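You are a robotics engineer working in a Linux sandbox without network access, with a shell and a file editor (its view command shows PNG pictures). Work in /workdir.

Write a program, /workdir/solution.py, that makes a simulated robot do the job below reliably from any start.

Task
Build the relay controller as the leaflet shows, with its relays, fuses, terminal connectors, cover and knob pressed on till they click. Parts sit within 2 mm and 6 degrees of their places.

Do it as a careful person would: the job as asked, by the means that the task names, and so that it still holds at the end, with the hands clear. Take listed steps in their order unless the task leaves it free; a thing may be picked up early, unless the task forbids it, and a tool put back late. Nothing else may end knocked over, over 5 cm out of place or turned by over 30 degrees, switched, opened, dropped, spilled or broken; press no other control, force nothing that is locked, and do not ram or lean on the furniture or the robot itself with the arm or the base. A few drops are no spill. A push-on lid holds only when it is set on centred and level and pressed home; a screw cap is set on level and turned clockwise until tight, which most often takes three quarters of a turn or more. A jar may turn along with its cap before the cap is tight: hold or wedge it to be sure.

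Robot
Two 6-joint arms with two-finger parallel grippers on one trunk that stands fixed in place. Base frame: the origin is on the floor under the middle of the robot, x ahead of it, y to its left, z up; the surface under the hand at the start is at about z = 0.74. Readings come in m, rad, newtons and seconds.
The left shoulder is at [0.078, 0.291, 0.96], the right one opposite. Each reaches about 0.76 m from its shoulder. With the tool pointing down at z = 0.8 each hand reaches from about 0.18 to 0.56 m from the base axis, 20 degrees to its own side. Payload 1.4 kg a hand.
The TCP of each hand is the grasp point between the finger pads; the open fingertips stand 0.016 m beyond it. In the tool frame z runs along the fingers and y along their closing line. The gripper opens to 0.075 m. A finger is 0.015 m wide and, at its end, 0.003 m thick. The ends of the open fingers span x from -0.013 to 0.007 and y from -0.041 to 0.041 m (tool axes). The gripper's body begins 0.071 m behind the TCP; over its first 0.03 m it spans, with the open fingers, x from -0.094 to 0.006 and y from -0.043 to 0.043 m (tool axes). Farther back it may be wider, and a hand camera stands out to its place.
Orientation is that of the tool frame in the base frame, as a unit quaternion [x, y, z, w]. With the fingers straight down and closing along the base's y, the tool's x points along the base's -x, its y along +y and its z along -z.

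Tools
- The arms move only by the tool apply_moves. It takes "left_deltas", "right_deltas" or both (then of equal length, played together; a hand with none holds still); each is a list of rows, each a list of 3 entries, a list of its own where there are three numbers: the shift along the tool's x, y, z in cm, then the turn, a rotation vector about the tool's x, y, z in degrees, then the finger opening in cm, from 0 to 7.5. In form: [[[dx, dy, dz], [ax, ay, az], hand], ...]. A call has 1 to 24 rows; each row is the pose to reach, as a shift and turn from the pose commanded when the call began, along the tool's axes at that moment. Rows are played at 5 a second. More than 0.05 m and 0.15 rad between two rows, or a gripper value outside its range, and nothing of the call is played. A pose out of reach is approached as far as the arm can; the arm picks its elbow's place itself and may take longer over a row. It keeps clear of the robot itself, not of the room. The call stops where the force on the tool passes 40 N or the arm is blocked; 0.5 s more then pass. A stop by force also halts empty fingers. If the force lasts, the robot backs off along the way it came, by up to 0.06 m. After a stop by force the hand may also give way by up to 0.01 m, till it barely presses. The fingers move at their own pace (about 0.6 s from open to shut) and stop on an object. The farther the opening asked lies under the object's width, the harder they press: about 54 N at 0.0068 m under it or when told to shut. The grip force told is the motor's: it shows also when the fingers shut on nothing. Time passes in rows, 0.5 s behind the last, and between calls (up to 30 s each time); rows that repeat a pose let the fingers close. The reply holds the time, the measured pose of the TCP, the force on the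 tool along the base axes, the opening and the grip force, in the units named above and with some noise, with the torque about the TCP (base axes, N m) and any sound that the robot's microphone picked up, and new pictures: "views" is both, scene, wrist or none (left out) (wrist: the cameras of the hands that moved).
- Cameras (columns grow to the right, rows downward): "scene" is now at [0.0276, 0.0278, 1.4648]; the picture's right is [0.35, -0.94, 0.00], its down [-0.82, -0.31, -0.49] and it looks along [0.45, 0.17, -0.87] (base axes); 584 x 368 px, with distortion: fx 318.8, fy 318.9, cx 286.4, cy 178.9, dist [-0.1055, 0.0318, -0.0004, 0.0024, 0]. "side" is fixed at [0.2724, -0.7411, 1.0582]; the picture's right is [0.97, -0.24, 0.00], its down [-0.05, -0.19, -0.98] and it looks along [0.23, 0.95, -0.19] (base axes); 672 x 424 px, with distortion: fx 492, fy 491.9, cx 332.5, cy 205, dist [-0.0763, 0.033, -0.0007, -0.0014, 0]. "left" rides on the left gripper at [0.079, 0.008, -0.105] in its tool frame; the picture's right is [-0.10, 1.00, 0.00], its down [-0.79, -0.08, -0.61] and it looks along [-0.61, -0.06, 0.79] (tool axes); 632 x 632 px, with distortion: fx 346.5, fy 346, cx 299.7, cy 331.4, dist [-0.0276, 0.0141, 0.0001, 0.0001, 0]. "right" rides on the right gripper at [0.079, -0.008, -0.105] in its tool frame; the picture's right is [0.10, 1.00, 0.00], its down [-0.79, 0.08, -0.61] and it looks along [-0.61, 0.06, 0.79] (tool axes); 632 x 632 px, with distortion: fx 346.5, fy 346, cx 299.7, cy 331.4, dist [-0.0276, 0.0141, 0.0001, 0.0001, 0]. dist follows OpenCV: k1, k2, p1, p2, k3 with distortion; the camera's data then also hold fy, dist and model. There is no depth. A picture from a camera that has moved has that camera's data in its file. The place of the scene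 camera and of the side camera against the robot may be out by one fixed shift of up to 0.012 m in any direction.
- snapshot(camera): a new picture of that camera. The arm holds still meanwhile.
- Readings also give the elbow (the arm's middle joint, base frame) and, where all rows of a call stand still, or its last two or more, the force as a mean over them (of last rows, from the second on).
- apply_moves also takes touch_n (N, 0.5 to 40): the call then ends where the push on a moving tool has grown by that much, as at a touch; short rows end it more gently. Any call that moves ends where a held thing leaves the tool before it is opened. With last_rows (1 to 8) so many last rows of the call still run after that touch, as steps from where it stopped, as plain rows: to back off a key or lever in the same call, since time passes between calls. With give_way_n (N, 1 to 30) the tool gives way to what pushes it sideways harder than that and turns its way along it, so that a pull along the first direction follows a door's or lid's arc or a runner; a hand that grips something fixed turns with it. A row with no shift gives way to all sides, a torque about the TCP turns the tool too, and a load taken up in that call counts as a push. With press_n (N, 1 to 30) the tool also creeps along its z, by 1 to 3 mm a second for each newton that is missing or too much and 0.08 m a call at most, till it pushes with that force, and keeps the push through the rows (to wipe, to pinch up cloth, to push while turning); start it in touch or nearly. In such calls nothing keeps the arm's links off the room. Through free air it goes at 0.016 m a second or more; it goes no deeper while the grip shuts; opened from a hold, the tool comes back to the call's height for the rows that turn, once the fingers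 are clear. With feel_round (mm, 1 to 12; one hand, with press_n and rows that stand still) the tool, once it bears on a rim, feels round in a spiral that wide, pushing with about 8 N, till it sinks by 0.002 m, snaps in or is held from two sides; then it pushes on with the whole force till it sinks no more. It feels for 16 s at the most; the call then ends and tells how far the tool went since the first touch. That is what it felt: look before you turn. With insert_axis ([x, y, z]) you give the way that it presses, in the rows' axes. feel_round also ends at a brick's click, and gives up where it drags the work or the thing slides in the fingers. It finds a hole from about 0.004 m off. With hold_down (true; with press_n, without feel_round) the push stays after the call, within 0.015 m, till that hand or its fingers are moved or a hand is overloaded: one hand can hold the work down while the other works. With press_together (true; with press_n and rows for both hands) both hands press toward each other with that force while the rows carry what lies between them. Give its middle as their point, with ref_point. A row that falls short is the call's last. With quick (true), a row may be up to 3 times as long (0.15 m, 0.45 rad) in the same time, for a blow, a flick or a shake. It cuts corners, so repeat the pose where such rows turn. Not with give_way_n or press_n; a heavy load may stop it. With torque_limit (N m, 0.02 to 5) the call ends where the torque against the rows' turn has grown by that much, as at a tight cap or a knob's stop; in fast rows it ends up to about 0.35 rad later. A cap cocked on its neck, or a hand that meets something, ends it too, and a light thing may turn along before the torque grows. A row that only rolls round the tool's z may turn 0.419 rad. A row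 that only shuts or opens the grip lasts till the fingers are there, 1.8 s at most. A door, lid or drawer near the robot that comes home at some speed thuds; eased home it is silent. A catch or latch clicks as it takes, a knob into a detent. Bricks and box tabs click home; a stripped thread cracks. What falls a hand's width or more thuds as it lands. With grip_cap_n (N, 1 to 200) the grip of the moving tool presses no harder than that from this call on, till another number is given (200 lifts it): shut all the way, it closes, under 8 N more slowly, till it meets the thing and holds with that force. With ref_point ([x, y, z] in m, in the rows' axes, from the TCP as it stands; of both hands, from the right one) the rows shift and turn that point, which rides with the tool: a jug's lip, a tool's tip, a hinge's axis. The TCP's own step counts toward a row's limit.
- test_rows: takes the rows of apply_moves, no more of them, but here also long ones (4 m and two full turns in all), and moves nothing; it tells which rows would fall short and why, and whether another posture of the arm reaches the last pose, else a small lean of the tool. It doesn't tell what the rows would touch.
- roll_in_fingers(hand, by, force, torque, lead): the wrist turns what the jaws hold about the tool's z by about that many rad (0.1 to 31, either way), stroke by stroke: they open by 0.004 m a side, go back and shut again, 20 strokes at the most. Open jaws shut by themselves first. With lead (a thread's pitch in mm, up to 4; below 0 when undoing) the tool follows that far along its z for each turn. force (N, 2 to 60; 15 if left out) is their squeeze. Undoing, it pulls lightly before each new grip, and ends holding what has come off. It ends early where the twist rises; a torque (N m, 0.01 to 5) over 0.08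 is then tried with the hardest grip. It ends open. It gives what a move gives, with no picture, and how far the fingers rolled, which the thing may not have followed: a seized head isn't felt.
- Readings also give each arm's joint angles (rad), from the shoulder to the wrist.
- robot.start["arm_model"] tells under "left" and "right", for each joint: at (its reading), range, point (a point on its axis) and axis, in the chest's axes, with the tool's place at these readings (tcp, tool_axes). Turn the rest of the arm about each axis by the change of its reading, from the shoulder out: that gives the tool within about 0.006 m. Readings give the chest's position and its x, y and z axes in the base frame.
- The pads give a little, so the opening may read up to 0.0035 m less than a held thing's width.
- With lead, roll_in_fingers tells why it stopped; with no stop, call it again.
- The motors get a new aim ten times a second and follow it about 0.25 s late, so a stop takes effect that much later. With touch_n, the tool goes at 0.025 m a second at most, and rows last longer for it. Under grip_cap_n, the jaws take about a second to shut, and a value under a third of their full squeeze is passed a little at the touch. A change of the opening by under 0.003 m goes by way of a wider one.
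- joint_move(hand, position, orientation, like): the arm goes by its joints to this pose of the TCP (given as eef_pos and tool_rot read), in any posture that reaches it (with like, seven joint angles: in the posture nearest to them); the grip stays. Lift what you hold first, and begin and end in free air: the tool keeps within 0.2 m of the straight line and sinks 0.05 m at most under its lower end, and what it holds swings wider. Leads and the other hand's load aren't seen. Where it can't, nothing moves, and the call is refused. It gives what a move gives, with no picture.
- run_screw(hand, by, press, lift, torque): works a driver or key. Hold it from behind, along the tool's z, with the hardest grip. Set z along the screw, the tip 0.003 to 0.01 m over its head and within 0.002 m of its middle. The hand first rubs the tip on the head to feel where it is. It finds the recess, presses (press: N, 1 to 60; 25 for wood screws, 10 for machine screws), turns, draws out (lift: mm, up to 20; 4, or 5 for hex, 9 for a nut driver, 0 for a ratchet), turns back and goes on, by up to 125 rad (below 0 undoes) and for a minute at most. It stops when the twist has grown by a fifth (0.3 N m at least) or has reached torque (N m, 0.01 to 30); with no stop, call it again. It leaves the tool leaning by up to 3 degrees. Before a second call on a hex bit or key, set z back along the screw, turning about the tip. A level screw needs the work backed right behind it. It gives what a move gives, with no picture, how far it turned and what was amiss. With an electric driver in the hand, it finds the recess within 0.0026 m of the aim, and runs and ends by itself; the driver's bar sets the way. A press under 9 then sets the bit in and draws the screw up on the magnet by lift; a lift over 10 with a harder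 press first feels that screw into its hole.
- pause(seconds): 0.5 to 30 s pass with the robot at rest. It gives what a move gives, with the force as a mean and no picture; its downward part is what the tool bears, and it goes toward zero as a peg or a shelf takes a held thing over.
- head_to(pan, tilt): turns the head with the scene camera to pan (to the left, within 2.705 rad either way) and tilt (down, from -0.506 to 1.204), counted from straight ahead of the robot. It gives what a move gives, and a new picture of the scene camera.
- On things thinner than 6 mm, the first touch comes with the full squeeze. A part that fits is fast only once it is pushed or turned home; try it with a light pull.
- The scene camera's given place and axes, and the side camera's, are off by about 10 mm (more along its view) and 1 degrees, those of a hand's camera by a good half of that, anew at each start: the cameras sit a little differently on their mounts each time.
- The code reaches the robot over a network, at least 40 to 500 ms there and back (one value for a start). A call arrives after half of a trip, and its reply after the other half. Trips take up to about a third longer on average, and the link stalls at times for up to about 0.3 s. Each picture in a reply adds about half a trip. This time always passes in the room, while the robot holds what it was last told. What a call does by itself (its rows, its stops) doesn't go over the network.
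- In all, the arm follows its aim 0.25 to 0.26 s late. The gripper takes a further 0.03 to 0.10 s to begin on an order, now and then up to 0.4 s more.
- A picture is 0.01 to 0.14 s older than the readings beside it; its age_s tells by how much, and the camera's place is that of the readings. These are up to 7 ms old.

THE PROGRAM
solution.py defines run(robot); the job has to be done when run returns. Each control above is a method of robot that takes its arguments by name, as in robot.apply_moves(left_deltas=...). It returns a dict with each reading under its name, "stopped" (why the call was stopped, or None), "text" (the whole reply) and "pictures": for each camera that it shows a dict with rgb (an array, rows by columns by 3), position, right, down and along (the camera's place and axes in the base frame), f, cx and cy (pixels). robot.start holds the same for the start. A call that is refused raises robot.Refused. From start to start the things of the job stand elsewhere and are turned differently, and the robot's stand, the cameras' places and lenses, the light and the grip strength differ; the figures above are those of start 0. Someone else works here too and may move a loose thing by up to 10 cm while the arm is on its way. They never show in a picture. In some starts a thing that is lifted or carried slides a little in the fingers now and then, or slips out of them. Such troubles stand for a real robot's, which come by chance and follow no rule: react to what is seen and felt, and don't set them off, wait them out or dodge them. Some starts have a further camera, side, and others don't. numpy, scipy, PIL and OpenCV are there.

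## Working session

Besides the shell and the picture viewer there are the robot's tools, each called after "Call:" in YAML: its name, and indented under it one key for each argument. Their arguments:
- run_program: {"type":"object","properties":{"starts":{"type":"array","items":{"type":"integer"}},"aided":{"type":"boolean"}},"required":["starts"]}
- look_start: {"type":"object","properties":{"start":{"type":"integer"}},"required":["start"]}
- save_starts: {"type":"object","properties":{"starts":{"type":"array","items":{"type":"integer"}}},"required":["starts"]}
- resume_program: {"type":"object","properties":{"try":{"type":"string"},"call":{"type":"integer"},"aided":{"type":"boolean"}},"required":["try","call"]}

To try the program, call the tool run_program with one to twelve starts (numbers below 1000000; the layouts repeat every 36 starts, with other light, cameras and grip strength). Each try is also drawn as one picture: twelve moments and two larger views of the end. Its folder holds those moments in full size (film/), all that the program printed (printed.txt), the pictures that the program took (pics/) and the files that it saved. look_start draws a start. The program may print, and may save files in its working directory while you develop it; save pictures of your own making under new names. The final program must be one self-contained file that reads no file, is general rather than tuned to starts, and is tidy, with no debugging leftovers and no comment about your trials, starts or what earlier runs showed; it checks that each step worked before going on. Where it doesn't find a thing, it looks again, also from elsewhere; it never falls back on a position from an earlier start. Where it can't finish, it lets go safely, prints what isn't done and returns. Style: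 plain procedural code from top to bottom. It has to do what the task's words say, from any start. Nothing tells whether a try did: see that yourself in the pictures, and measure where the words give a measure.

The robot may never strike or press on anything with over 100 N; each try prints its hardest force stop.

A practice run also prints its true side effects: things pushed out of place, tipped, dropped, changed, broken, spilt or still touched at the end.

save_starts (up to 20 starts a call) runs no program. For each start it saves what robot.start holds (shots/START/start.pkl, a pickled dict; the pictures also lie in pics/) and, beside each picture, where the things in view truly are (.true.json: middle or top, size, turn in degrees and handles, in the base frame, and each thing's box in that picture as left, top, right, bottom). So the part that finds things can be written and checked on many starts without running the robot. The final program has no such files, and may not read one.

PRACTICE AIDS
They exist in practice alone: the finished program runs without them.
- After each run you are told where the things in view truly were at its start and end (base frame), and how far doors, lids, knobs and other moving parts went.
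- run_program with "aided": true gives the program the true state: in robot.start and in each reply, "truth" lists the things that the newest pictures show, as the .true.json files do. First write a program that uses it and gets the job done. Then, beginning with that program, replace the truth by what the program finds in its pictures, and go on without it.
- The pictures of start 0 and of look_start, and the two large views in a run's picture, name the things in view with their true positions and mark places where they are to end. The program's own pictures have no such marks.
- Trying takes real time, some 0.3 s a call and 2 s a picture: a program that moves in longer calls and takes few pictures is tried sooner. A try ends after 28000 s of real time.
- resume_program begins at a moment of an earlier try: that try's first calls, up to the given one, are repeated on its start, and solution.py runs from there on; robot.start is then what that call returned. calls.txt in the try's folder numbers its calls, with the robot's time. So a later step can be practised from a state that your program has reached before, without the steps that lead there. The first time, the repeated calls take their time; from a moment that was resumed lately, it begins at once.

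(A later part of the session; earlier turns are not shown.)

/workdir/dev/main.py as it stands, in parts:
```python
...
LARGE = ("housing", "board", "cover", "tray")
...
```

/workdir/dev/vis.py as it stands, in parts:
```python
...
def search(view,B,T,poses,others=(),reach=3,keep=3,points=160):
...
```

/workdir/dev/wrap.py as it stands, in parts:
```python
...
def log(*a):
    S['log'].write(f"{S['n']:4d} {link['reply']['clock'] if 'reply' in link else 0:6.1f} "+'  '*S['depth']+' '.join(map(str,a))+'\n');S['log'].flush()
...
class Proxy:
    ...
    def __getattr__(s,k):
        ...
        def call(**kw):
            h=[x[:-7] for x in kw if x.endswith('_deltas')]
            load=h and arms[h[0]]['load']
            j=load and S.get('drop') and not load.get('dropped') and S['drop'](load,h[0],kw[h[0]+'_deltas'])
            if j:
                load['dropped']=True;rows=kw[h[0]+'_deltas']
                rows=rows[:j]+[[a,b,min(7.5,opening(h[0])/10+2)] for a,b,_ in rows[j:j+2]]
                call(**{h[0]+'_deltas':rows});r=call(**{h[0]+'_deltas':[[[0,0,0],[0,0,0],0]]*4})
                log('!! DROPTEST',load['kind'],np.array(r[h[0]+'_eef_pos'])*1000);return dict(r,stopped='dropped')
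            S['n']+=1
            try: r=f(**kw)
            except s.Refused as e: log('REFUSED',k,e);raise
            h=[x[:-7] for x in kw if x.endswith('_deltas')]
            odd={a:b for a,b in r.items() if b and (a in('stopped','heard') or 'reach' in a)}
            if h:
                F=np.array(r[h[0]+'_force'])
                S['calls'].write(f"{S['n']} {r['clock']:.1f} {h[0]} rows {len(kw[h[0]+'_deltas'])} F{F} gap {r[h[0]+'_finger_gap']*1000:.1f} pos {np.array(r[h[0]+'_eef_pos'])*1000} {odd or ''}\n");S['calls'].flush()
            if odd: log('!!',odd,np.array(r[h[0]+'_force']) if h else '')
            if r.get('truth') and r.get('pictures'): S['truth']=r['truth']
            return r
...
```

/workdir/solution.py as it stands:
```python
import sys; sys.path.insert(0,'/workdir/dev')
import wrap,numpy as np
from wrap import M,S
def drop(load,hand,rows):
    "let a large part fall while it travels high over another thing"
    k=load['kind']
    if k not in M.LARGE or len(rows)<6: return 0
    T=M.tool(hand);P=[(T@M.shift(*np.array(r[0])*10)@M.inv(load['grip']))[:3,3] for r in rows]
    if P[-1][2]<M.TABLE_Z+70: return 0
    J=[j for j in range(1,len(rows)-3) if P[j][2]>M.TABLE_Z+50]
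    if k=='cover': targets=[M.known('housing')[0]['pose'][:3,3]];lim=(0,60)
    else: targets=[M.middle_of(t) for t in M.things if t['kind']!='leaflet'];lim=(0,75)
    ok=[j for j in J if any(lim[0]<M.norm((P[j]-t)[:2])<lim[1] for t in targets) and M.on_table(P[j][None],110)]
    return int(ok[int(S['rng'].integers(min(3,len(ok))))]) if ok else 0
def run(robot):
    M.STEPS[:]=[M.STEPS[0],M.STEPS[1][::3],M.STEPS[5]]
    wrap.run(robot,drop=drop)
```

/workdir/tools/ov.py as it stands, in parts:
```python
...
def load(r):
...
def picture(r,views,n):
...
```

Call:
run_program:
  starts: [412,413,414,415,416,417,418,419,420,421,422,423]
  aided: true

```text
start 412: the program ran to its end; ended at 566 s after 278 calls; force stops 0; side effects: none; picture: runs/053_start412/film.png
truly, at the start (base frame, m): grey controller housing middle [0.344, 0.184, 0.751], turned -151.0 degrees; green controller board middle [0.386, 0.446, 0.768], turned 129.0 degrees; blue plug-in relay middle [0.306, -0.038, 0.756], turned 73.0 degrees; blue plug-in relay middle [0.51, 0.108, 0.756], turned 15.0 degrees; blue plug-in relay middle [0.639, -0.018, 0.756], turned -75.0 degrees; blue plug-in relay middle [0.364, -0.168, 0.754], turned 160.0 degrees; yellow blade fuse middle [0.494, 0.228, 0.744], turned -137.0 degrees; red blade fuse middle [0.411, -0.201, 0.744], turned -167.0 degrees; green terminal connector middle [0.339, -0.208, 0.752], turned 151.0 degrees; green terminal connector middle [0.615, 0.239, 0.752], turned -171.0 degrees; green terminal connector middle [0.307, 0.032, 0.752], turned -172.0 degrees; orange terminal connector middle [0.496, 0.149, 0.752], turned -143.0 degrees; grey terminal connector middle [0.547, 0.192, 0.752], turned -76.0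 degrees; grey controller cover middle [0.598, 0.403, 0.758], turned 73.0 degrees; black knob middle [0.615, 0.175, 0.748], turned 48.0 degrees; white parts tray middle [0.444, -0.037, 0.746], turned -97.0 degrees
truly, at the end (base frame, m): grey controller housing middle [0.361, 0.637, 0.751], turned 155.0 degrees; green controller board middle [0.36, 0.637, 0.777], turned 155.0 degrees; blue plug-in relay middle [0.42, 0.609, 0.768], turned 155.0 degrees; blue plug-in relay middle [0.363, 0.636, 0.768], turned 155.0 degrees; blue plug-in relay middle [0.639, -0.018, 0.756], turned -75.0 degrees; blue plug-in relay middle [0.364, -0.168, 0.754], turned 160.0 degrees; yellow blade fuse middle [0.494, 0.228, 0.744], turned -137.0 degrees; red blade fuse middle [0.411, -0.201, 0.744], turned -167.0 degrees; green terminal connector middle [0.339, -0.208, 0.752], turned 151.0 degrees; green terminal connector middle [0.615, 0.239, 0.752], turned -171.0 degrees; green terminal connector middle [0.307, 0.032, 0.752], turned -172.0 degrees; orange terminal connector middle [0.496, 0.149, 0.752], turned -143.0 degrees; grey terminal connector middle [0.547, 0.192, 0.752], turned -76.0 degrees; grey controller cover middle [0.361, 0.637, 0.775], turned 155.0 degrees; black knob middle [0.615, 0.175, 0.748], turned 48.0 degrees
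fitted: board
fitted: relay
fitted: relay
fitted: cover
calls 278 clock 566.4 cpu 41

start 413: the program ran to its end; ended at 619 s after 298 calls; force stops 0; side effects: none; picture: runs/053_start413/film.png
truly, at the start (base frame, m): grey controller housing middle [0.53, 0.078, 0.751], turned -90.0 degrees; green controller board middle [0.384, 0.205, 0.768], turned -74.0 degrees; blue plug-in relay middle [0.326, -0.256, 0.756], turned 35.0 degrees; blue plug-in relay middle [0.654, 0.069, 0.756], turned 83.0 degrees; blue plug-in relay middle [0.648, -0.152, 0.756], turned -154.0 degrees; blue plug-in relay middle [0.653, -0.01, 0.756], turned -130.0 degrees; yellow blade fuse middle [0.436, -0.41, 0.744], turned 117.0 degrees; red blade fuse middle [0.638, -0.269, 0.744], turned -111.0 degrees; green terminal connector middle [0.392, 0.084, 0.752], turned -9.0 degrees; green terminal connector middle [0.339, -0.161, 0.752], turned -35.0 degrees; green terminal connector middle [0.626, -0.367, 0.752], turned -37.0 degrees; orange terminal connector middle [0.58, -0.064, 0.752], turned 6.0 degrees; grey terminal connector middle [0.443, -0.037, 0.752], turned 114.0 degrees; grey controller cover middle [0.498, 0.386, 0.758], turned 153.0 degrees; black knob middle [0.364, 0.337, 0.748], turned -178.0 degrees; white parts tray middle [0.48, -0.2, 0.746], turned -90.0 degrees
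truly, at the end (base frame, m): grey controller housing middle [0.428, 0.553, 0.751], turned 140.0 degrees; green controller board middle [0.428, 0.554, 0.777], turned 140.0 degrees; blue plug-in relay middle [0.479, 0.512, 0.768], turned 140.0 degrees; blue plug-in relay middle [0.43, 0.552, 0.768], turned 141.0 degrees; blue plug-in relay middle [0.648, -0.152, 0.756], turned -154.0 degrees; blue plug-in relay middle [0.653, -0.01, 0.756], turned -130.0 degrees; yellow blade fuse middle [0.436, -0.41, 0.744], turned 117.0 degrees; red blade fuse middle [0.638, -0.269, 0.744], turned -111.0 degrees; green terminal connector middle [0.392, 0.084, 0.752], turned -9.0 degrees; green terminal connector middle [0.339, -0.161, 0.752], turned -35.0 degrees; green terminal connector middle [0.626, -0.367, 0.752], turned -37.0 degrees; orange terminal connector middle [0.58, -0.064, 0.752], turned 6.0 degrees; grey terminal connector middle [0.443, -0.037, 0.752], turned 114.0 degrees; grey controller cover middle [0.353, 0.442, 0.758], turned 145.0 degrees; black knob middle [0.364, 0.337, 0.748], turned -178.0 degrees
fitted: board
fitted: relay
fitted: relay
stopped because the cover is not to be found; not fitted: cover
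calls 298 clock 619.0 cpu 89

start 414: the program ran to its end; ended at 803 s after 370 calls; force stops 0; side effects: none; picture: runs/053_start414/film.png
truly, at the start (base frame, m): grey controller housing middle [0.372, 0.255, 0.751], turned 85.0 degrees; green controller board middle [0.361, 0.501, 0.768], turned -49.0 degrees; blue plug-in relay middle [0.508, 0.262, 0.756], turned -27.0 degrees; blue plug-in relay middle [0.479, -0.217, 0.756], turned 114.0 degrees; blue plug-in relay middle [0.385, 0.098, 0.756], turned 131.0 degrees; blue plug-in relay middle [0.553, 0.037, 0.756], turned -172.0 degrees; yellow blade fuse middle [0.299, 0.106, 0.744], turned -50.0 degrees; red blade fuse middle [0.389, -0.201, 0.744], turned 179.0 degrees; green terminal connector middle [0.481, 0.217, 0.752], turned -160.0 degrees; green terminal connector middle [0.31, 0.047, 0.752], turned 164.0 degrees; green terminal connector middle [0.594, 0.052, 0.752], turned -51.0 degrees; orange terminal connector middle [0.555, -0.072, 0.747], turned 57.0 degrees; grey terminal connector middle [0.321, -0.209, 0.752], turned -102.0 degrees; grey controller cover middle [0.549, 0.426, 0.758], turned 55.0 degrees; black knob middle [0.575, 0.122, 0.748], turned 107.0 degrees; white parts tray middle [0.43, -0.05, 0.746], turned -90.0 degrees
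truly, at the end (base frame, m): grey controller housing middle [0.402, 0.289, 0.751], turned -91.0 degrees; green controller board middle [0.403, 0.289, 0.777], turned -91.0 degrees; blue plug-in relay middle [0.403, 0.292, 0.768], turned -92.0 degrees; blue plug-in relay middle [0.479, -0.217, 0.756], turned 114.0 degrees; blue plug-in relay middle [0.404, 0.355, 0.768], turned -92.0 degrees; blue plug-in relay middle [0.553, 0.037, 0.756], turned -172.0 degrees; yellow blade fuse middle [0.299, 0.106, 0.744], turned -50.0 degrees; red blade fuse middle [0.389, -0.201, 0.744], turned 179.0 degrees; green terminal connector middle [0.287, 0.251, 0.752], turned 129.0 degrees; green terminal connector middle [0.31, 0.047, 0.752], turned 164.0 degrees; green terminal connector middle [0.594, 0.052, 0.752], turned -51.0 degrees; orange terminal connector middle [0.555, -0.072, 0.747], turned 57.0 degrees; grey terminal connector middle [0.321, -0.209, 0.752], turned -102.0 degrees; grey controller cover middle [0.402, 0.289, 0.775], turned -91.0 degrees; black knob middle [0.575, 0.122, 0.748], turned 107.0 degrees
fitted: board
fitted: relay
fitted: relay
fitted: cover
calls 370 clock 803.4 cpu 105

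start 415: the program ran to its end; ended at 505 s after 278 calls; force stops 0; side effects: unit plug on the floor; picture: runs/053_start415/film.png
truly, at the start (base frame, m): grey controller housing middle [0.57, 0.17, 0.751], turned -90.0 degrees; green controller board middle [0.53, 0.506, 0.768], turned -91.0 degrees; blue plug-in relay middle [0.624, -0.23, 0.756], turned 153.0 degrees; blue plug-in relay middle [0.359, -0.003, 0.756], turned -178.0 degrees; blue plug-in relay middle [0.685, 0.125, 0.756], turned 58.0 degrees; blue plug-in relay middle [0.666, 0.077, 0.756], turned 103.0 degrees; yellow blade fuse middle [0.405, 0.249, 0.744], turned -46.0 degrees; red blade fuse middle [0.38, 0.08, 0.744], turned -132.0 degrees; green terminal connector middle [0.487, 0.236, 0.752], turned -79.0 degrees; green terminal connector middle [0.488, -0.247, 0.752], turned -63.0 degrees; green terminal connector middle [0.706, 0.028, 0.752], turned -70.0 degrees; orange terminal connector middle [0.691, -0.123, 0.752], turned 147.0 degrees; grey terminal connector middle [0.448, 0.081, 0.752], turned -144.0 degrees; grey controller cover middle [0.694, 0.367, 0.758], turned 73.0 degrees; black knob middle [0.462, 0.176, 0.748], turned 141.0 degrees; white parts tray middle [0.53, -0.1, 0.746], turned -90.0 degrees
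truly, at the end (base frame, m): grey controller housing middle [0.408, 0.407, 0.751], turned 92.0 degrees; green controller board middle [0.408, 0.407, 0.777], turned 92.0 degrees; blue plug-in relay middle [0.624, -0.23, 0.756], turned 153.0 degrees; blue plug-in relay middle [0.41, 0.341, 0.768], turned 91.0 degrees; blue plug-in relay middle [0.685, 0.125, 0.756], turned 58.0 degrees; blue plug-in relay middle [0.408, 0.404, 0.768], turned 91.0 degrees; yellow blade fuse middle [0.382, 0.263, 0.744], turned 165.0 degrees; red blade fuse middle [0.38, 0.08, 0.744], turned -132.0 degrees; green terminal connector middle [0.291, 0.122, 0.007], turned -97.0 degrees; green terminal connector middle [0.488, -0.247, 0.752], turned -63.0 degrees; green terminal connector middle [0.706, 0.028, 0.752], turned -70.0 degrees; orange terminal connector middle [0.691, -0.123, 0.752], turned 147.0 degrees; grey terminal connector middle [0.448, 0.081, 0.752], turned -144.0 degrees; grey controller cover middle [0.408, 0.407, 0.775], turned 92.0 degrees; black knob middle [0.456, 0.178, 0.748], turned 145.0 degrees
fitted: board
fitted: relay
fitted: relay
fitted: cover
calls 278 clock 505.3 cpu 32

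start 416: the program ran to its end; ended at 483 s after 276 calls; force stops 0; side effects: none; picture: runs/053_start416/film.png
truly, at the start (base frame, m): grey controller housing middle [0.607, 0.329, 0.751], turned 124.0 degrees; green controller board middle [0.397, 0.441, 0.768], turned -111.0 degrees; blue plug-in relay middle [0.683, -0.051, 0.756], turned -59.0 degrees; blue plug-in relay middle [0.44, 0.164, 0.756], turned -109.0 degrees; blue plug-in relay middle [0.564, 0.182, 0.756], turned 113.0 degrees; blue plug-in relay middle [0.369, 0.014, 0.756], turned 135.0 degrees; yellow blade fuse middle [0.477, -0.264, 0.744], turned -161.0 degrees; red blade fuse middle [0.335, -0.036, 0.744], turned 41.0 degrees; green terminal connector middle [0.392, 0.23, 0.752], turned -169.0 degrees; green terminal connector middle [0.465, 0.291, 0.752], turned -74.0 degrees; green terminal connector middle [0.33, 0.217, 0.752], turned -38.0 degrees; orange terminal connector middle [0.643, 0.035, 0.752], turned 171.0 degrees; grey terminal connector middle [0.472, 0.095, 0.752], turned 137.0 degrees; grey controller cover middle [0.709, 0.525, 0.758], turned -171.0 degrees; black knob middle [0.387, 0.188, 0.748], turned 114.0 degrees; white parts tray middle [0.48, -0.05, 0.746], turned -90.0 degrees
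truly, at the end (base frame, m): grey controller housing middle [0.386, 0.433, 0.751], turned 112.0 degrees; green controller board middle [0.385, 0.433, 0.777], turned 112.0 degrees; blue plug-in relay middle [0.683, -0.051, 0.756], turned -59.0 degrees; blue plug-in relay middle [0.41, 0.372, 0.768], turned 112.0 degrees; blue plug-in relay middle [0.564, 0.182, 0.756], turned 113.0 degrees; blue plug-in relay middle [0.387, 0.43, 0.768], turned 112.0 degrees; yellow blade fuse middle [0.477, -0.264, 0.744], turned -161.0 degrees; red blade fuse middle [0.335, -0.036, 0.744], turned 41.0 degrees; green terminal connector middle [0.392, 0.23, 0.752], turned -169.0 degrees; green terminal connector middle [0.465, 0.291, 0.752], turned -74.0 degrees; green terminal connector middle [0.33, 0.217, 0.752], turned -38.0 degrees; orange terminal connector middle [0.643, 0.035, 0.752], turned 171.0 degrees; grey terminal connector middle [0.472, 0.095, 0.752], turned 137.0 degrees; grey controller cover middle [0.386, 0.433, 0.775], turned 112.0 degrees; black knob middle [0.387, 0.188, 0.748], turned 114.0 degrees
fitted: board
fitted: relay
fitted: relay
fitted: cover
calls 276 clock 482.5 cpu 31

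start 417: the program ran to its end; ended at 838 s after 376 calls; force stops 0; side effects: unit relay on the floor; picture: runs/053_start417/film.png
truly, at the start (base frame, m): grey controller housing middle [0.565, 0.118, 0.751], turned 53.0 degrees; green controller board middle [0.418, 0.536, 0.768], turned -134.0 degrees; blue plug-in relay middle [0.339, -0.33, 0.756], turned 71.0 degrees; blue plug-in relay middle [0.395, 0.18, 0.756], turned 52.0 degrees; blue plug-in relay middle [0.57, -0.019, 0.756], turned 101.0 degrees; blue plug-in relay middle [0.434, -0.021, 0.756], turned -97.0 degrees; yellow blade fuse middle [0.67, -0.131, 0.744], turned 132.0 degrees; red blade fuse middle [0.378, 0.031, 0.744], turned -60.0 degrees; green terminal connector middle [0.644, -0.019, 0.752], turned 83.0 degrees; green terminal connector middle [0.331, 0.039, 0.752], turned 92.0 degrees; green terminal connector middle [0.349, -0.262, 0.752], turned -127.0 degrees; orange terminal connector middle [0.444, 0.086, 0.752], turned -102.0 degrees; grey terminal connector middle [0.34, -0.08, 0.752], turned -22.0 degrees; grey controller cover middle [0.574, 0.296, 0.758], turned 14.0 degrees; black knob middle [0.398, 0.225, 0.748], turned -48.0 degrees; white parts tray middle [0.48, -0.15, 0.746], turned -90.0 degrees
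truly, at the end (base frame, m): grey controller housing middle [0.377, 0.3, 0.751], turned -90.0 degrees; green controller board middle [0.377, 0.3, 0.777], turned -90.0 degrees; blue plug-in relay middle [0.339, -0.33, 0.756], turned 71.0 degrees; blue plug-in relay middle [0.24, 0.521, 0.007], turned -69.0 degrees; blue plug-in relay middle [0.377, 0.303, 0.768], turned -90.0 degrees; blue plug-in relay middle [0.377, 0.366, 0.768], turned -90.0 degrees; yellow blade fuse middle [0.67, -0.131, 0.744], turned 132.0 degrees; red blade fuse middle [0.378, 0.031, 0.744], turned -60.0 degrees; green terminal connector middle [0.644, -0.019, 0.752], turned 83.0 degrees; green terminal connector middle [0.331, 0.039, 0.752], turned 92.0 degrees; green terminal connector middle [0.349, -0.262, 0.752], turned -127.0 degrees; orange terminal connector middle [0.436, 0.084, 0.752], turned -95.0 degrees; grey terminal connector middle [0.34, -0.08, 0.752], turned -22.0 degrees; grey controller cover middle [0.059, 0.167, 0.064], turned -16.0 degrees; black knob middle [0.496, 0.194, 0.748], turned -60.0 degrees
fitted: board
fitted: relay
fitted: relay
stopped because the cover is not to be found; not fitted: cover
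calls 376 clock 838.1 cpu 123

start 418: the program ran to its end; ended at 703 s after 368 calls; force stops 0; side effects: none; picture: runs/053_start418/film.png
truly, at the start (base frame, m): grey controller housing middle [0.468, 0.167, 0.751], turned -45.0 degrees; green controller board middle [0.336, 0.439, 0.768], turned 168.0 degrees; blue plug-in relay middle [0.291, 0.25, 0.756], turned 153.0 degrees; blue plug-in relay middle [0.28, -0.114, 0.756], turned -165.0 degrees; blue plug-in relay middle [0.27, 0.11, 0.756], turned 76.0 degrees; blue plug-in relay middle [0.625, 0.151, 0.756], turned 27.0 degrees; yellow blade fuse middle [0.591, -0.04, 0.744], turned -8.0 degrees; red blade fuse middle [0.313, -0.006, 0.744], turned -36.0 degrees; green terminal connector middle [0.308, 0.162, 0.752], turned 47.0 degrees; green terminal connector middle [0.313, -0.241, 0.752], turned -66.0 degrees; green terminal connector middle [0.656, -0.086, 0.752], turned 153.0 degrees; orange terminal connector middle [0.335, 0.112, 0.752], turned 145.0 degrees; grey terminal connector middle [0.469, -0.247, 0.752], turned 89.0 degrees; grey controller cover middle [0.539, 0.406, 0.758], turned -146.0 degrees; black knob middle [0.657, 0.268, 0.748], turned -149.0 degrees; white parts tray middle [0.421, -0.095, 0.746], turned -90.0 degrees
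truly, at the end (base frame, m): grey controller housing middle [0.454, 0.229, 0.751], turned -100.0 degrees; green controller board middle [0.454, 0.229, 0.777], turned -100.0 degrees; blue plug-in relay middle [0.465, 0.294, 0.768], turned -100.0 degrees; blue plug-in relay middle [0.28, -0.114, 0.756], turned -165.0 degrees; blue plug-in relay middle [0.454, 0.232, 0.768], turned -100.0 degrees; blue plug-in relay middle [0.625, 0.151, 0.756], turned 27.0 degrees; yellow blade fuse middle [0.591, -0.04, 0.744], turned -8.0 degrees; red blade fuse middle [0.313, -0.006, 0.744], turned -36.0 degrees; green terminal connector middle [0.308, 0.162, 0.752], turned 47.0 degrees; green terminal connector middle [0.313, -0.241, 0.752], turned -66.0 degrees; green terminal connector middle [0.656, -0.086, 0.752], turned 153.0 degrees; orange terminal connector middle [0.335, 0.112, 0.752], turned 145.0 degrees; grey terminal connector middle [0.469, -0.247, 0.752], turned 89.0 degrees; grey controller cover middle [0.454, 0.229, 0.775], turned -100.0 degrees; black knob middle [0.657, 0.268, 0.748], turned -149.0 degrees
fitted: board
fitted: relay
fitted: relay
fitted: cover
calls 368 clock 703.0 cpu 62

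start 419: the program ran to its end; ended at 190 s after 73 calls; force stops 0; side effects: none; picture: runs/053_start419/film.png
truly, at the start (base frame, m): grey controller housing middle [0.479, 0.168, 0.751], turned -85.0 degrees; green controller board middle [0.394, 0.389, 0.768], turned 151.0 degrees; blue plug-in relay middle [0.308, -0.229, 0.756], turned 63.0 degrees; blue plug-in relay middle [0.278, 0.075, 0.756], turned 75.0 degrees; blue plug-in relay middle [0.305, -0.146, 0.747], turned 7.0 degrees; blue plug-in relay middle [0.55, -0.014, 0.756], turned -176.0 degrees; yellow blade fuse middle [0.476, 0.004, 0.744], turned 49.0 degrees; red blade fuse middle [0.622, -0.191, 0.744], turned -107.0 degrees; green terminal connector middle [0.287, -0.084, 0.752], turned 108.0 degrees; green terminal connector middle [0.277, -0.029, 0.752], turned 31.0 degrees; green terminal connector middle [0.448, -0.3, 0.752], turned -102.0 degrees; orange terminal connector middle [0.349, -0.296, 0.752], turned 16.0 degrees; grey terminal connector middle [0.383, 0.026, 0.752], turned 176.0 degrees; grey controller cover middle [0.555, 0.496, 0.758], turned 105.0 degrees; black knob middle [0.379, 0.159, 0.748], turned 68.0 degrees; white parts tray middle [0.43, -0.15, 0.746], turned -90.0 degrees
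truly, at the end (base frame, m): grey controller housing middle [0.449, 0.337, 0.764], turned 0.0 degrees; green controller board middle [0.394, 0.389, 0.768], turned 151.0 degrees; blue plug-in relay middle [0.308, -0.229, 0.756], turned 63.0 degrees; blue plug-in relay middle [0.278, 0.075, 0.756], turned 75.0 degrees; blue plug-in relay middle [0.305, -0.146, 0.747], turned 7.0 degrees; blue plug-in relay middle [0.55, -0.014, 0.756], turned -176.0 degrees; yellow blade fuse middle [0.476, 0.004, 0.744], turned 49.0 degrees; red blade fuse middle [0.622, -0.191, 0.744], turned -107.0 degrees; green terminal connector middle [0.287, -0.084, 0.752], turned 108.0 degrees; green terminal connector middle [0.277, -0.029, 0.752], turned 31.0 degrees; green terminal connector middle [0.448, -0.3, 0.752], turned -102.0 degrees; orange terminal connector middle [0.349, -0.296, 0.752], turned 16.0 degrees; grey terminal connector middle [0.383, 0.026, 0.752], turned 176.0 degrees; grey controller cover middle [0.555, 0.496, 0.758], turned 105.0 degrees; black knob middle [0.379, 0.159, 0.748], turned 68.0 degrees
stopped because the housing is not to be found; not fitted: board, relay, relay, cover
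calls 73 clock 189.7 cpu 34

start 420: the program ran to its end; ended at 665 s after 328 calls; force stops 0; side effects: none; picture: runs/053_start420/film.png
truly, at the start (base frame, m): grey controller housing middle [0.318, 0.168, 0.751], turned 3.0 degrees; green controller board middle [0.322, 0.513, 0.768], turned -93.0 degrees; blue plug-in relay middle [0.36, 0.064, 0.756], turned -28.0 degrees; blue plug-in relay middle [0.418, 0.075, 0.756], turned -72.0 degrees; blue plug-in relay middle [0.251, -0.013, 0.756], turned 126.0 degrees; blue plug-in relay middle [0.609, -0.032, 0.756], turned 130.0 degrees; yellow blade fuse middle [0.541, -0.26, 0.744], turned 22.0 degrees; red blade fuse middle [0.48, 0.041, 0.744], turned -96.0 degrees; green terminal connector middle [0.5, 0.103, 0.752], turned -106.0 degrees; green terminal connector middle [0.22, -0.269, 0.752], turned -159.0 degrees; green terminal connector middle [0.409, -0.294, 0.752], turned 49.0 degrees; orange terminal connector middle [0.532, -0.098, 0.752], turned 151.0 degrees; grey terminal connector middle [0.335, -0.323, 0.752], turned -79.0 degrees; grey controller cover middle [0.546, 0.308, 0.758], turned 99.0 degrees; black knob middle [0.371, 0.004, 0.748], turned -88.0 degrees; white parts tray middle [0.38, -0.15, 0.746], turned -90.0 degrees
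truly, at the end (base frame, m): grey controller housing middle [0.424, 0.311, 0.751], turned -88.0 degrees; green controller board middle [0.424, 0.311, 0.777], turned -88.0 degrees; blue plug-in relay middle [0.424, 0.315, 0.768], turned -89.0 degrees; blue plug-in relay middle [0.418, 0.075, 0.756], turned -72.0 degrees; blue plug-in relay middle [0.422, 0.377, 0.768], turned -88.0 degrees; blue plug-in relay middle [0.609, -0.032, 0.756], turned 130.0 degrees; yellow blade fuse middle [0.541, -0.26, 0.744], turned 22.0 degrees; red blade fuse middle [0.48, 0.041, 0.744], turned -96.0 degrees; green terminal connector middle [0.5, 0.103, 0.752], turned -106.0 degrees; green terminal connector middle [0.22, -0.269, 0.752], turned -159.0 degrees; green terminal connector middle [0.409, -0.294, 0.752], turned 49.0 degrees; orange terminal connector middle [0.532, -0.098, 0.752], turned 151.0 degrees; grey terminal connector middle [0.335, -0.323, 0.752], turned -79.0 degrees; grey controller cover middle [0.424, 0.311, 0.775], turned -88.0 degrees; black knob middle [0.281, 0.022, 0.748], turned -83.0 degrees
fitted: board
fitted: relay
fitted: relay
fitted: cover
calls 328 clock 664.6 cpu 46

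start 421: the program ran to its end; ended at 731 s after 321 calls; force stops 0; side effects: none; picture: runs/053_start421/film.png
truly, at the start (base frame, m): grey controller housing middle [0.529, 0.105, 0.751], turned 168.0 degrees; green controller board middle [0.356, 0.332, 0.768], turned 4.0 degrees; blue plug-in relay middle [0.578, 0.207, 0.756], turned 103.0 degrees; blue plug-in relay middle [0.576, -0.027, 0.756], turned -79.0 degrees; blue plug-in relay middle [0.402, 0.218, 0.756], turned 106.0 degrees; blue plug-in relay middle [0.554, -0.08, 0.756], turned -35.0 degrees; yellow blade fuse middle [0.38, 0.154, 0.744], turned 102.0 degrees; red blade fuse middle [0.671, -0.206, 0.744], turned -84.0 degrees; green terminal connector middle [0.27, -0.116, 0.752], turned 136.0 degrees; green terminal connector middle [0.322, 0.153, 0.752], turned -13.0 degrees; green terminal connector middle [0.271, 0.11, 0.752], turned 154.0 degrees; orange terminal connector middle [0.553, -0.253, 0.752], turned 180.0 degrees; grey terminal connector middle [0.3, -0.163, 0.752], turned -22.0 degrees; grey controller cover middle [0.54, 0.489, 0.758], turned -16.0 degrees; black knob middle [0.599, 0.323, 0.748], turned 131.0 degrees; white parts tray middle [0.43, -0.1, 0.746], turned -90.0 degrees
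truly, at the end (base frame, m): grey controller housing middle [0.371, 0.593, 0.751], turned 134.0 degrees; green controller board middle [0.371, 0.593, 0.777], turned 134.0 degrees; blue plug-in relay middle [0.373, 0.591, 0.768], turned 134.0 degrees; blue plug-in relay middle [0.576, -0.027, 0.756], turned -79.0 degrees; blue plug-in relay middle [0.416, 0.546, 0.768], turned 134.0 degrees; blue plug-in relay middle [0.554, -0.08, 0.756], turned -35.0 degrees; yellow blade fuse middle [0.38, 0.154, 0.744], turned 102.0 degrees; red blade fuse middle [0.671, -0.206, 0.744], turned -84.0 degrees; green terminal connector middle [0.27, -0.116, 0.752], turned 136.0 degrees; green terminal connector middle [0.322, 0.153, 0.752], turned -13.0 degrees; green terminal connector middle [0.271, 0.11, 0.752], turned 154.0 degrees; orange terminal connector middle [0.553, -0.253, 0.752], turned 180.0 degrees; grey terminal connector middle [0.3, -0.163, 0.752], turned -22.0 degrees; grey controller cover middle [0.269, 0.539, 0.758], turned 110.0 degrees; black knob middle [0.599, 0.323, 0.748], turned 131.0 degrees
fitted: board
fitted: relay
fitted: relay
stopped because the cover is not to be found; not fitted: cover
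calls 321 clock 730.8 cpu 90

start 422: the program ran to its end; ended at 795 s after 375 calls; force stops 0; side effects: none; picture: runs/053_start422/film.png
truly, at the start (base frame, m): grey controller housing middle [0.489, 0.131, 0.751], turned -88.0 degrees; green controller board middle [0.298, 0.49, 0.768], turned 85.0 degrees; blue plug-in relay middle [0.423, -0.263, 0.756], turned -82.0 degrees; blue plug-in relay middle [0.585, 0.175, 0.756], turned 142.0 degrees; blue plug-in relay middle [0.665, -0.208, 0.756], turned -25.0 degrees; blue plug-in relay middle [0.28, -0.084, 0.756], turned 94.0 degrees; yellow blade fuse middle [0.294, 0.173, 0.744], turned 136.0 degrees; red blade fuse middle [0.279, -0.015, 0.744], turned -98.0 degrees; green terminal connector middle [0.337, 0.104, 0.752], turned -96.0 degrees; green terminal connector middle [0.362, 0.033, 0.752], turned 86.0 degrees; green terminal connector middle [0.561, 0.009, 0.752], turned 75.0 degrees; orange terminal connector middle [0.596, 0.033, 0.752], turned 69.0 degrees; grey terminal connector middle [0.385, 0.105, 0.752], turned -103.0 degrees; grey controller cover middle [0.514, 0.347, 0.758], turned -78.0 degrees; black knob middle [0.429, 0.441, 0.748], turned -27.0 degrees; white parts tray middle [0.43, -0.1, 0.746], turned -90.0 degrees
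truly, at the end (base frame, m): grey controller housing middle [0.413, 0.234, 0.751], turned 94.0 degrees; green controller board middle [0.413, 0.234, 0.777], turned 94.0 degrees; blue plug-in relay middle [0.423, -0.263, 0.756], turned -82.0 degrees; blue plug-in relay middle [0.413, 0.231, 0.768], turned 94.0 degrees; blue plug-in relay middle [0.665, -0.208, 0.756], turned -25.0 degrees; blue plug-in relay middle [0.418, 0.168, 0.768], turned 94.0 degrees; yellow blade fuse middle [0.294, 0.173, 0.744], turned 136.0 degrees; red blade fuse middle [0.279, -0.015, 0.744], turned -98.0 degrees; green terminal connector middle [0.337, 0.104, 0.752], turned -96.0 degrees; green terminal connector middle [0.362, 0.033, 0.752], turned 86.0 degrees; green terminal connector middle [0.561, 0.009, 0.752], turned 75.0 degrees; orange terminal connector middle [0.596, 0.033, 0.752], turned 69.0 degrees; grey terminal connector middle [0.385, 0.105, 0.752], turned -103.0 degrees; grey controller cover middle [0.413, 0.234, 0.775], turned 94.0 degrees; black knob middle [0.428, 0.441, 0.748], turned -27.0 degrees
fitted: board
fitted: relay
fitted: relay
fitted: cover
calls 375 clock 795.0 cpu 56

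start 423: the program ran to its end; ended at 724 s after 266 calls; force stops 0; side effects: none; picture: runs/053_start423/film.png
truly, at the start (base frame, m): grey controller housing middle [0.306, 0.207, 0.751], turned -6.0 degrees; green controller board middle [0.332, 0.607, 0.768], turned -69.0 degrees; blue plug-in relay middle [0.475, 0.105, 0.756], turned -146.0 degrees; blue plug-in relay middle [0.345, 0.092, 0.756], turned -158.0 degrees; blue plug-in relay middle [0.502, 0.036, 0.756], turned 146.0 degrees; blue plug-in relay middle [0.248, -0.051, 0.756], turned -32.0 degrees; yellow blade fuse middle [0.514, -0.086, 0.744], turned -103.0 degrees; red blade fuse middle [0.469, 0.25, 0.744], turned 31.0 degrees; green terminal connector middle [0.215, 0.02, 0.752], turned -91.0 degrees; green terminal connector middle [0.559, -0.058, 0.752], turned 86.0 degrees; green terminal connector middle [0.254, -0.143, 0.752], turned 166.0 degrees; orange terminal connector middle [0.394, -0.184, 0.747], turned -119.0 degrees; grey terminal connector middle [0.474, -0.182, 0.752], turned -7.0 degrees; grey controller cover middle [0.422, 0.453, 0.758], turned 6.0 degrees; black knob middle [0.583, 0.141, 0.748], turned 76.0 degrees; white parts tray middle [0.38, -0.05, 0.746], turned -90.0 degrees
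truly, at the end (base frame, m): grey controller housing middle [0.368, 0.294, 0.751], turned -91.0 degrees; green controller board middle [0.368, 0.294, 0.777], turned -91.0 degrees; blue plug-in relay middle [0.475, 0.105, 0.756], turned -146.0 degrees; blue plug-in relay middle [0.369, 0.36, 0.768], turned -91.0 degrees; blue plug-in relay middle [0.502, 0.036, 0.756], turned 146.0 degrees; blue plug-in relay middle [0.368, 0.297, 0.768], turned -92.0 degrees; yellow blade fuse middle [0.514, -0.086, 0.744], turned -103.0 degrees; red blade fuse middle [0.469, 0.25, 0.744], turned 31.0 degrees; green terminal connector middle [0.215, 0.02, 0.752], turned -91.0 degrees; green terminal connector middle [0.559, -0.058, 0.752], turned 86.0 degrees; green terminal connector middle [0.254, -0.143, 0.752], turned 166.0 degrees; orange terminal connector middle [0.394, -0.184, 0.747], turned -119.0 degrees; grey terminal connector middle [0.474, -0.182, 0.752], turned -7.0 degrees; grey controller cover middle [0.254, 0.279, 0.767], turned -64.0 degrees; black knob middle [0.583, 0.141, 0.748], turned 76.0 degrees
fitted: board
fitted: relay
fitted: relay
stopped because the cover is not to be found; not fitted: cover
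calls 266 clock 723.2 cpu 110
```

```bash
cd /workdir && cp final_050.py solution.py; for s in 412 413 414 415 416 417 418 419 420 421 422 423; do echo -n "$s: "; grep -h "DROPTEST\|'stopped'\|plan <cover.*rest" runs/053_start$s/log.txt | sed 's/  */ /g;s/\[.*//;s/!! DROPTEST//' | cut -c1-70 | tr '\n' '|'; echo; done; python - <<'EOF'
import sys,re; sys.path[:0]=['/workdir/dev','/workdir/tools']
import ov,cv2,numpy as np
ims=[]
for s,k in ((413,'cover'),(421,'cover'),(423,'cover'),(419,'housing')):
    run=f'053_start{s}';L=open(f'/workdir/runs/{run}/log.txt').read().split('\n')
    m=[int(l.split()[0]) for l in L if 'DROPTEST '+k in l][-1]
    views,fits=ov.load(run);vs=[v for v in views if v>m][:4];print(s,vs)
    for v in vs:
        p=ov.picture(run,views,v);im=p['rgb'][:,:,::-1]
        im=cv2.resize(im[::-1,::-1] if p['hand'] else im[:,:368],(330,330),interpolation=cv2.INTER_AREA);ims.append(im)
cv2.imwrite('/workdir/v.png',np.vstack([np.hstack(ims[i:i+4]) for i in range(0,len(ims),4)]))
EOF
```

```text
412:  55 131.4  housing | 92 213.6  board | 233 480.4  cover |
413:  56 123.4  housing | 99 211.3  board | 277 529.9  cover |
414:  104 227.5  board | 230 457.5  cover | 246 537.1 plan <cover (339.5,326.6,802.0 y16.5 rest5 t35.4)> -> | 267 583.5 plan <cover (332.0,499.0,776.5 y149.4 rest5)> -> | 286 627.3 plan <cover (390.9,612.1,776.5 y120.0 rest5)> -> | 307 675.0 plan <cover (283.3,454.3,825.0 y119.7 rest1)> -> |
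415:  55 114.0  housing |
416: 
417:  106 224.7  housing | 153 335.7  board | 334 673.2  cover | 338 688.0 plan <cover (487.6,291.2,776.5 y-93.3 rest5)> -> |
418:  79 158.5  board | 248 454.5  cover | 252 470.0 plan <cover (334.2,340.6,776.5 y-110.3 rest5)> -> | 274 513.3 plan <cover (392.4,599.8,776.5 y119.8 rest5)> -> | 296 558.7 plan <cover (323.6,345.6,825.0 y89.7 rest2)> -> | 305 585.2 plan <cover (324.7,309.3,825.0 y90.5 rest1)> -> |
419:  55 130.5  housing |
420:  76 176.4 !! {'stopped': 'stopped in row 11 (left hand): the held thin| 93 210.7  board | 231 461.4 !! {'stopped': 'stopped in row 11 (left hand): the held thi| 283 566.8  cover |
421:  56 128.5  housing | 96 217.1  board | 303 640.1  cover |
422:  55 130.0 !! {'stopped': 'stopped in row 6 (left hand): the held thing| 67 156.0 !! {'stopped': 'stopped in row 10 (left hand): the held thin| 78 181.3 !! {'stopped': 'stopped in row 16 (left hand): the held thin| 122 274.2  board | 292 612.1  cover | 327 699.1 !! {'stopped': 'stopped in row 17 (left hand): the held thi|
423:  75 195.3  board | 228 546.4  cover | 232 564.2 plan <cover (258.9,271.4,781.8 y114.6 rest5 t20.4)> -> |
413 [279, 281, 284, 286]
421 [305, 307, 309, 311]
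423 [230, 232, 239, 242]
419 [57, 59, 61, 63]
```

View /workdir/v.png

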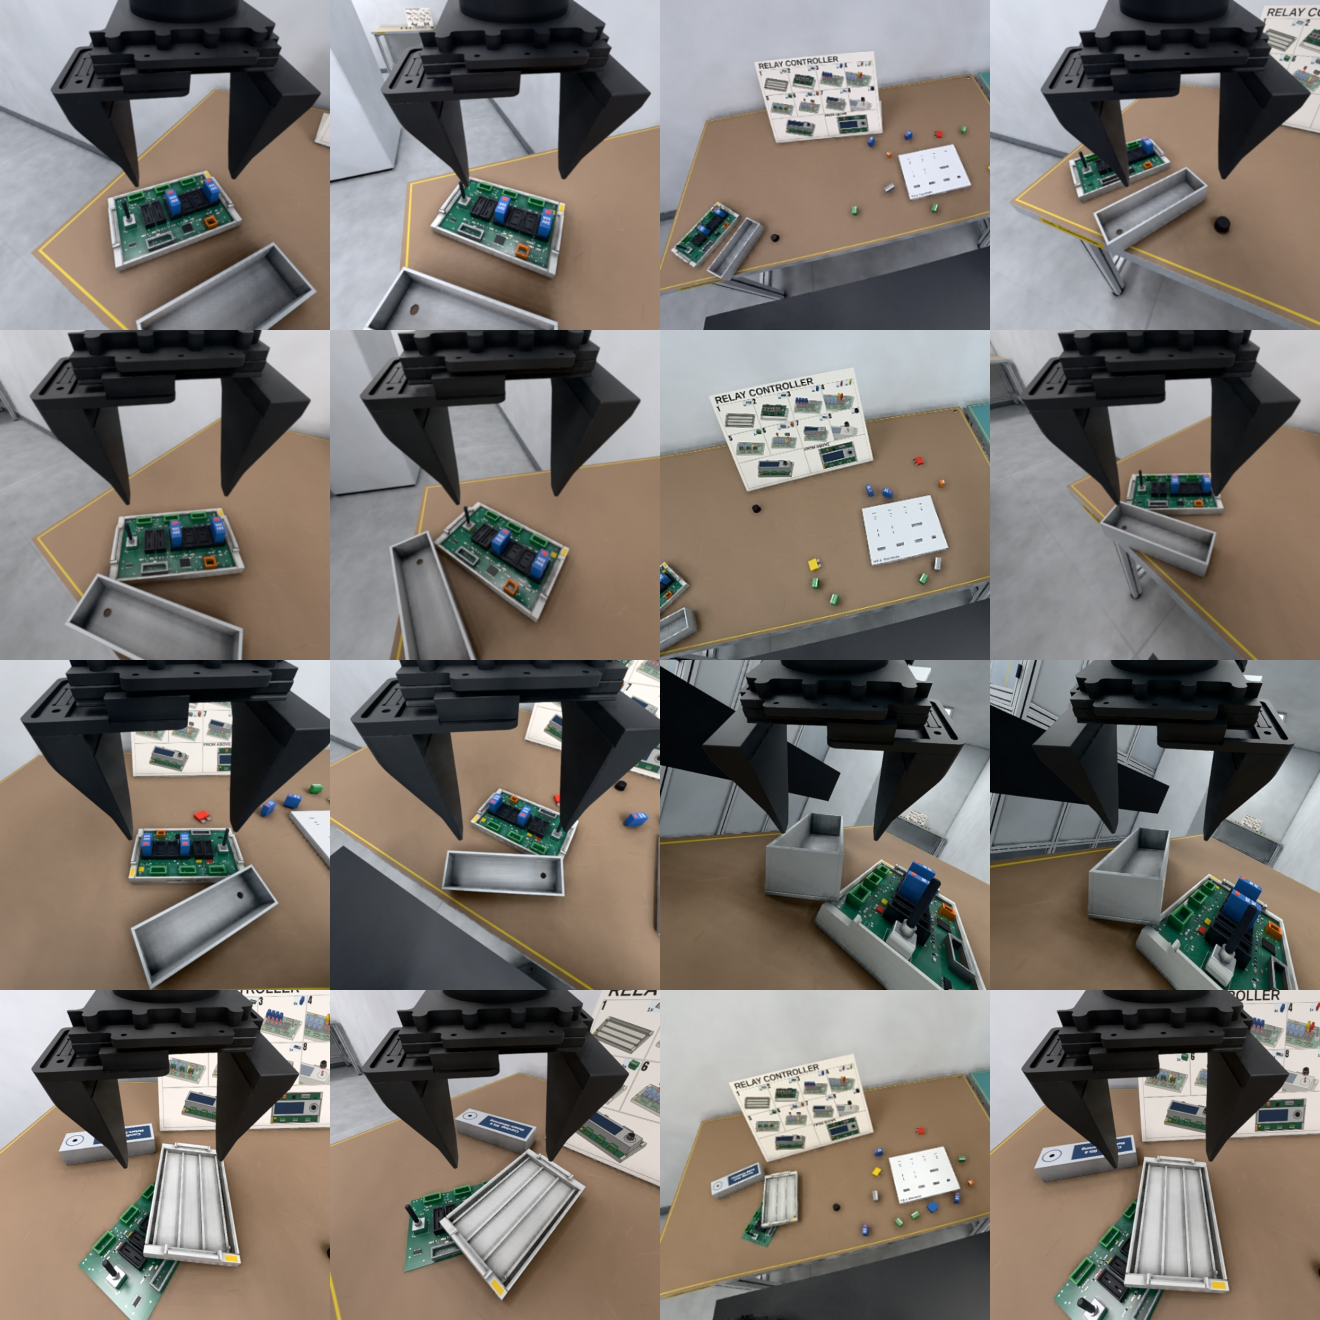

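```bash
cd /workdir && export OMP_NUM_THREADS=1 && grep -n "^def by_edges" -A16 src/c_vision.py; cat > tools/dropset.py <<'EOF'
"""collects the views taken after large parts fell -> /tmp/dropset.pkl"""
import sys,re,glob,pickle; sys.path[:0]=['/workdir/dev','/workdir/tools']
import ov
from why import *
out=[]
for f in sorted(glob.glob('/workdir/runs/05[23]_*/log.txt')):
    run=f.split('/')[-2];L=open(f).read().split('\n');views,fits=ov.load(run)
    cps=[int(l.split()[-1]) for l in L if 'CHECKPOINT' in l]
    for i,l in enumerate(L):
        if ' lost ' not in l: continue
        m=int(l.split()[0]);k=None;n=0
        for l2 in L[i:]:
            if ' take <' in l2 and n: break
            g=re.search(r'inspect <(\w+) \(([-\d.]+),([-\d.]+),([-\d.]+) y([-\d.]+)',l2)
            if g and (k is None or g[1]==k):
                k=g[1];c=int(l2.split()[0]);v=[x for x in views if x>c][0];n+=1
                if n>4 or k not in LARGE or not views[v][0]['hand']: break
                tr=[t for t in views[v][2] or [] if k in t['name']]
                p=ov.picture(run,views,v);p.pop('rgb');p['image']=p['image'].astype(np.float16);p.pop('tint');p.pop('labels')
                out.append(dict(run=run,n=v,kind=k,guess=np.array(g.groups()[1:],float),truth=tr[0] if tr else None,view=p,cp=max(x for x in cps if x<=m)))
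pickle.dump(out,open('/tmp/dropset.pkl','wb'));print(len(out),out[0]['truth'])
EOF
python tools/dropset.py
```

```text
240:def by_edges(view, shape, pose, trials, others=(), keep=3):
241-    """The trial poses, all near a pose, under which the body's edges meet the strongest contrast."""
242-    index, _, normals, steps = expected_edges(view, shape, pose, others)
243-    if len(index) < 8:
244-        return [pose]
245-    some = np.unique(np.linspace(0, len(index) - 1, 160).astype(int))
246-    normals, steps = normals[some], steps[some]
247-    pixels = lens(view, carry(inv(view["pose"]) @ trials, shape["points"][index[some]]))
248-    image = cv2.GaussianBlur(view["image"], (0, 0), 1.2)
249-    hue = telling(steps)
250-    contrast = ((sample(image, pixels + 3 * normals) - sample(image, pixels - 3 * normals)) * hue).sum(-1)
251-    scores = np.clip(contrast / np.maximum((steps * hue).sum(1), 20), -0.3, 0.7).mean(1)
252-    return trials[best_distinct(scores, pixels, 6, keep)]
253-
254-
255-def top_colours(shape, rest):
256-    """Points on and around a body as it looks from above in some attitude, their tints, and which are table."""
92 {'name': 'green controller board', 'centre': [0.4, 0.463, 0.787], 'size': [0.16, 0.1, 0.056], 'yaw': -64.0, 'tilt': 8, 'foot_top_z': [0.747, 0.827]}
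```

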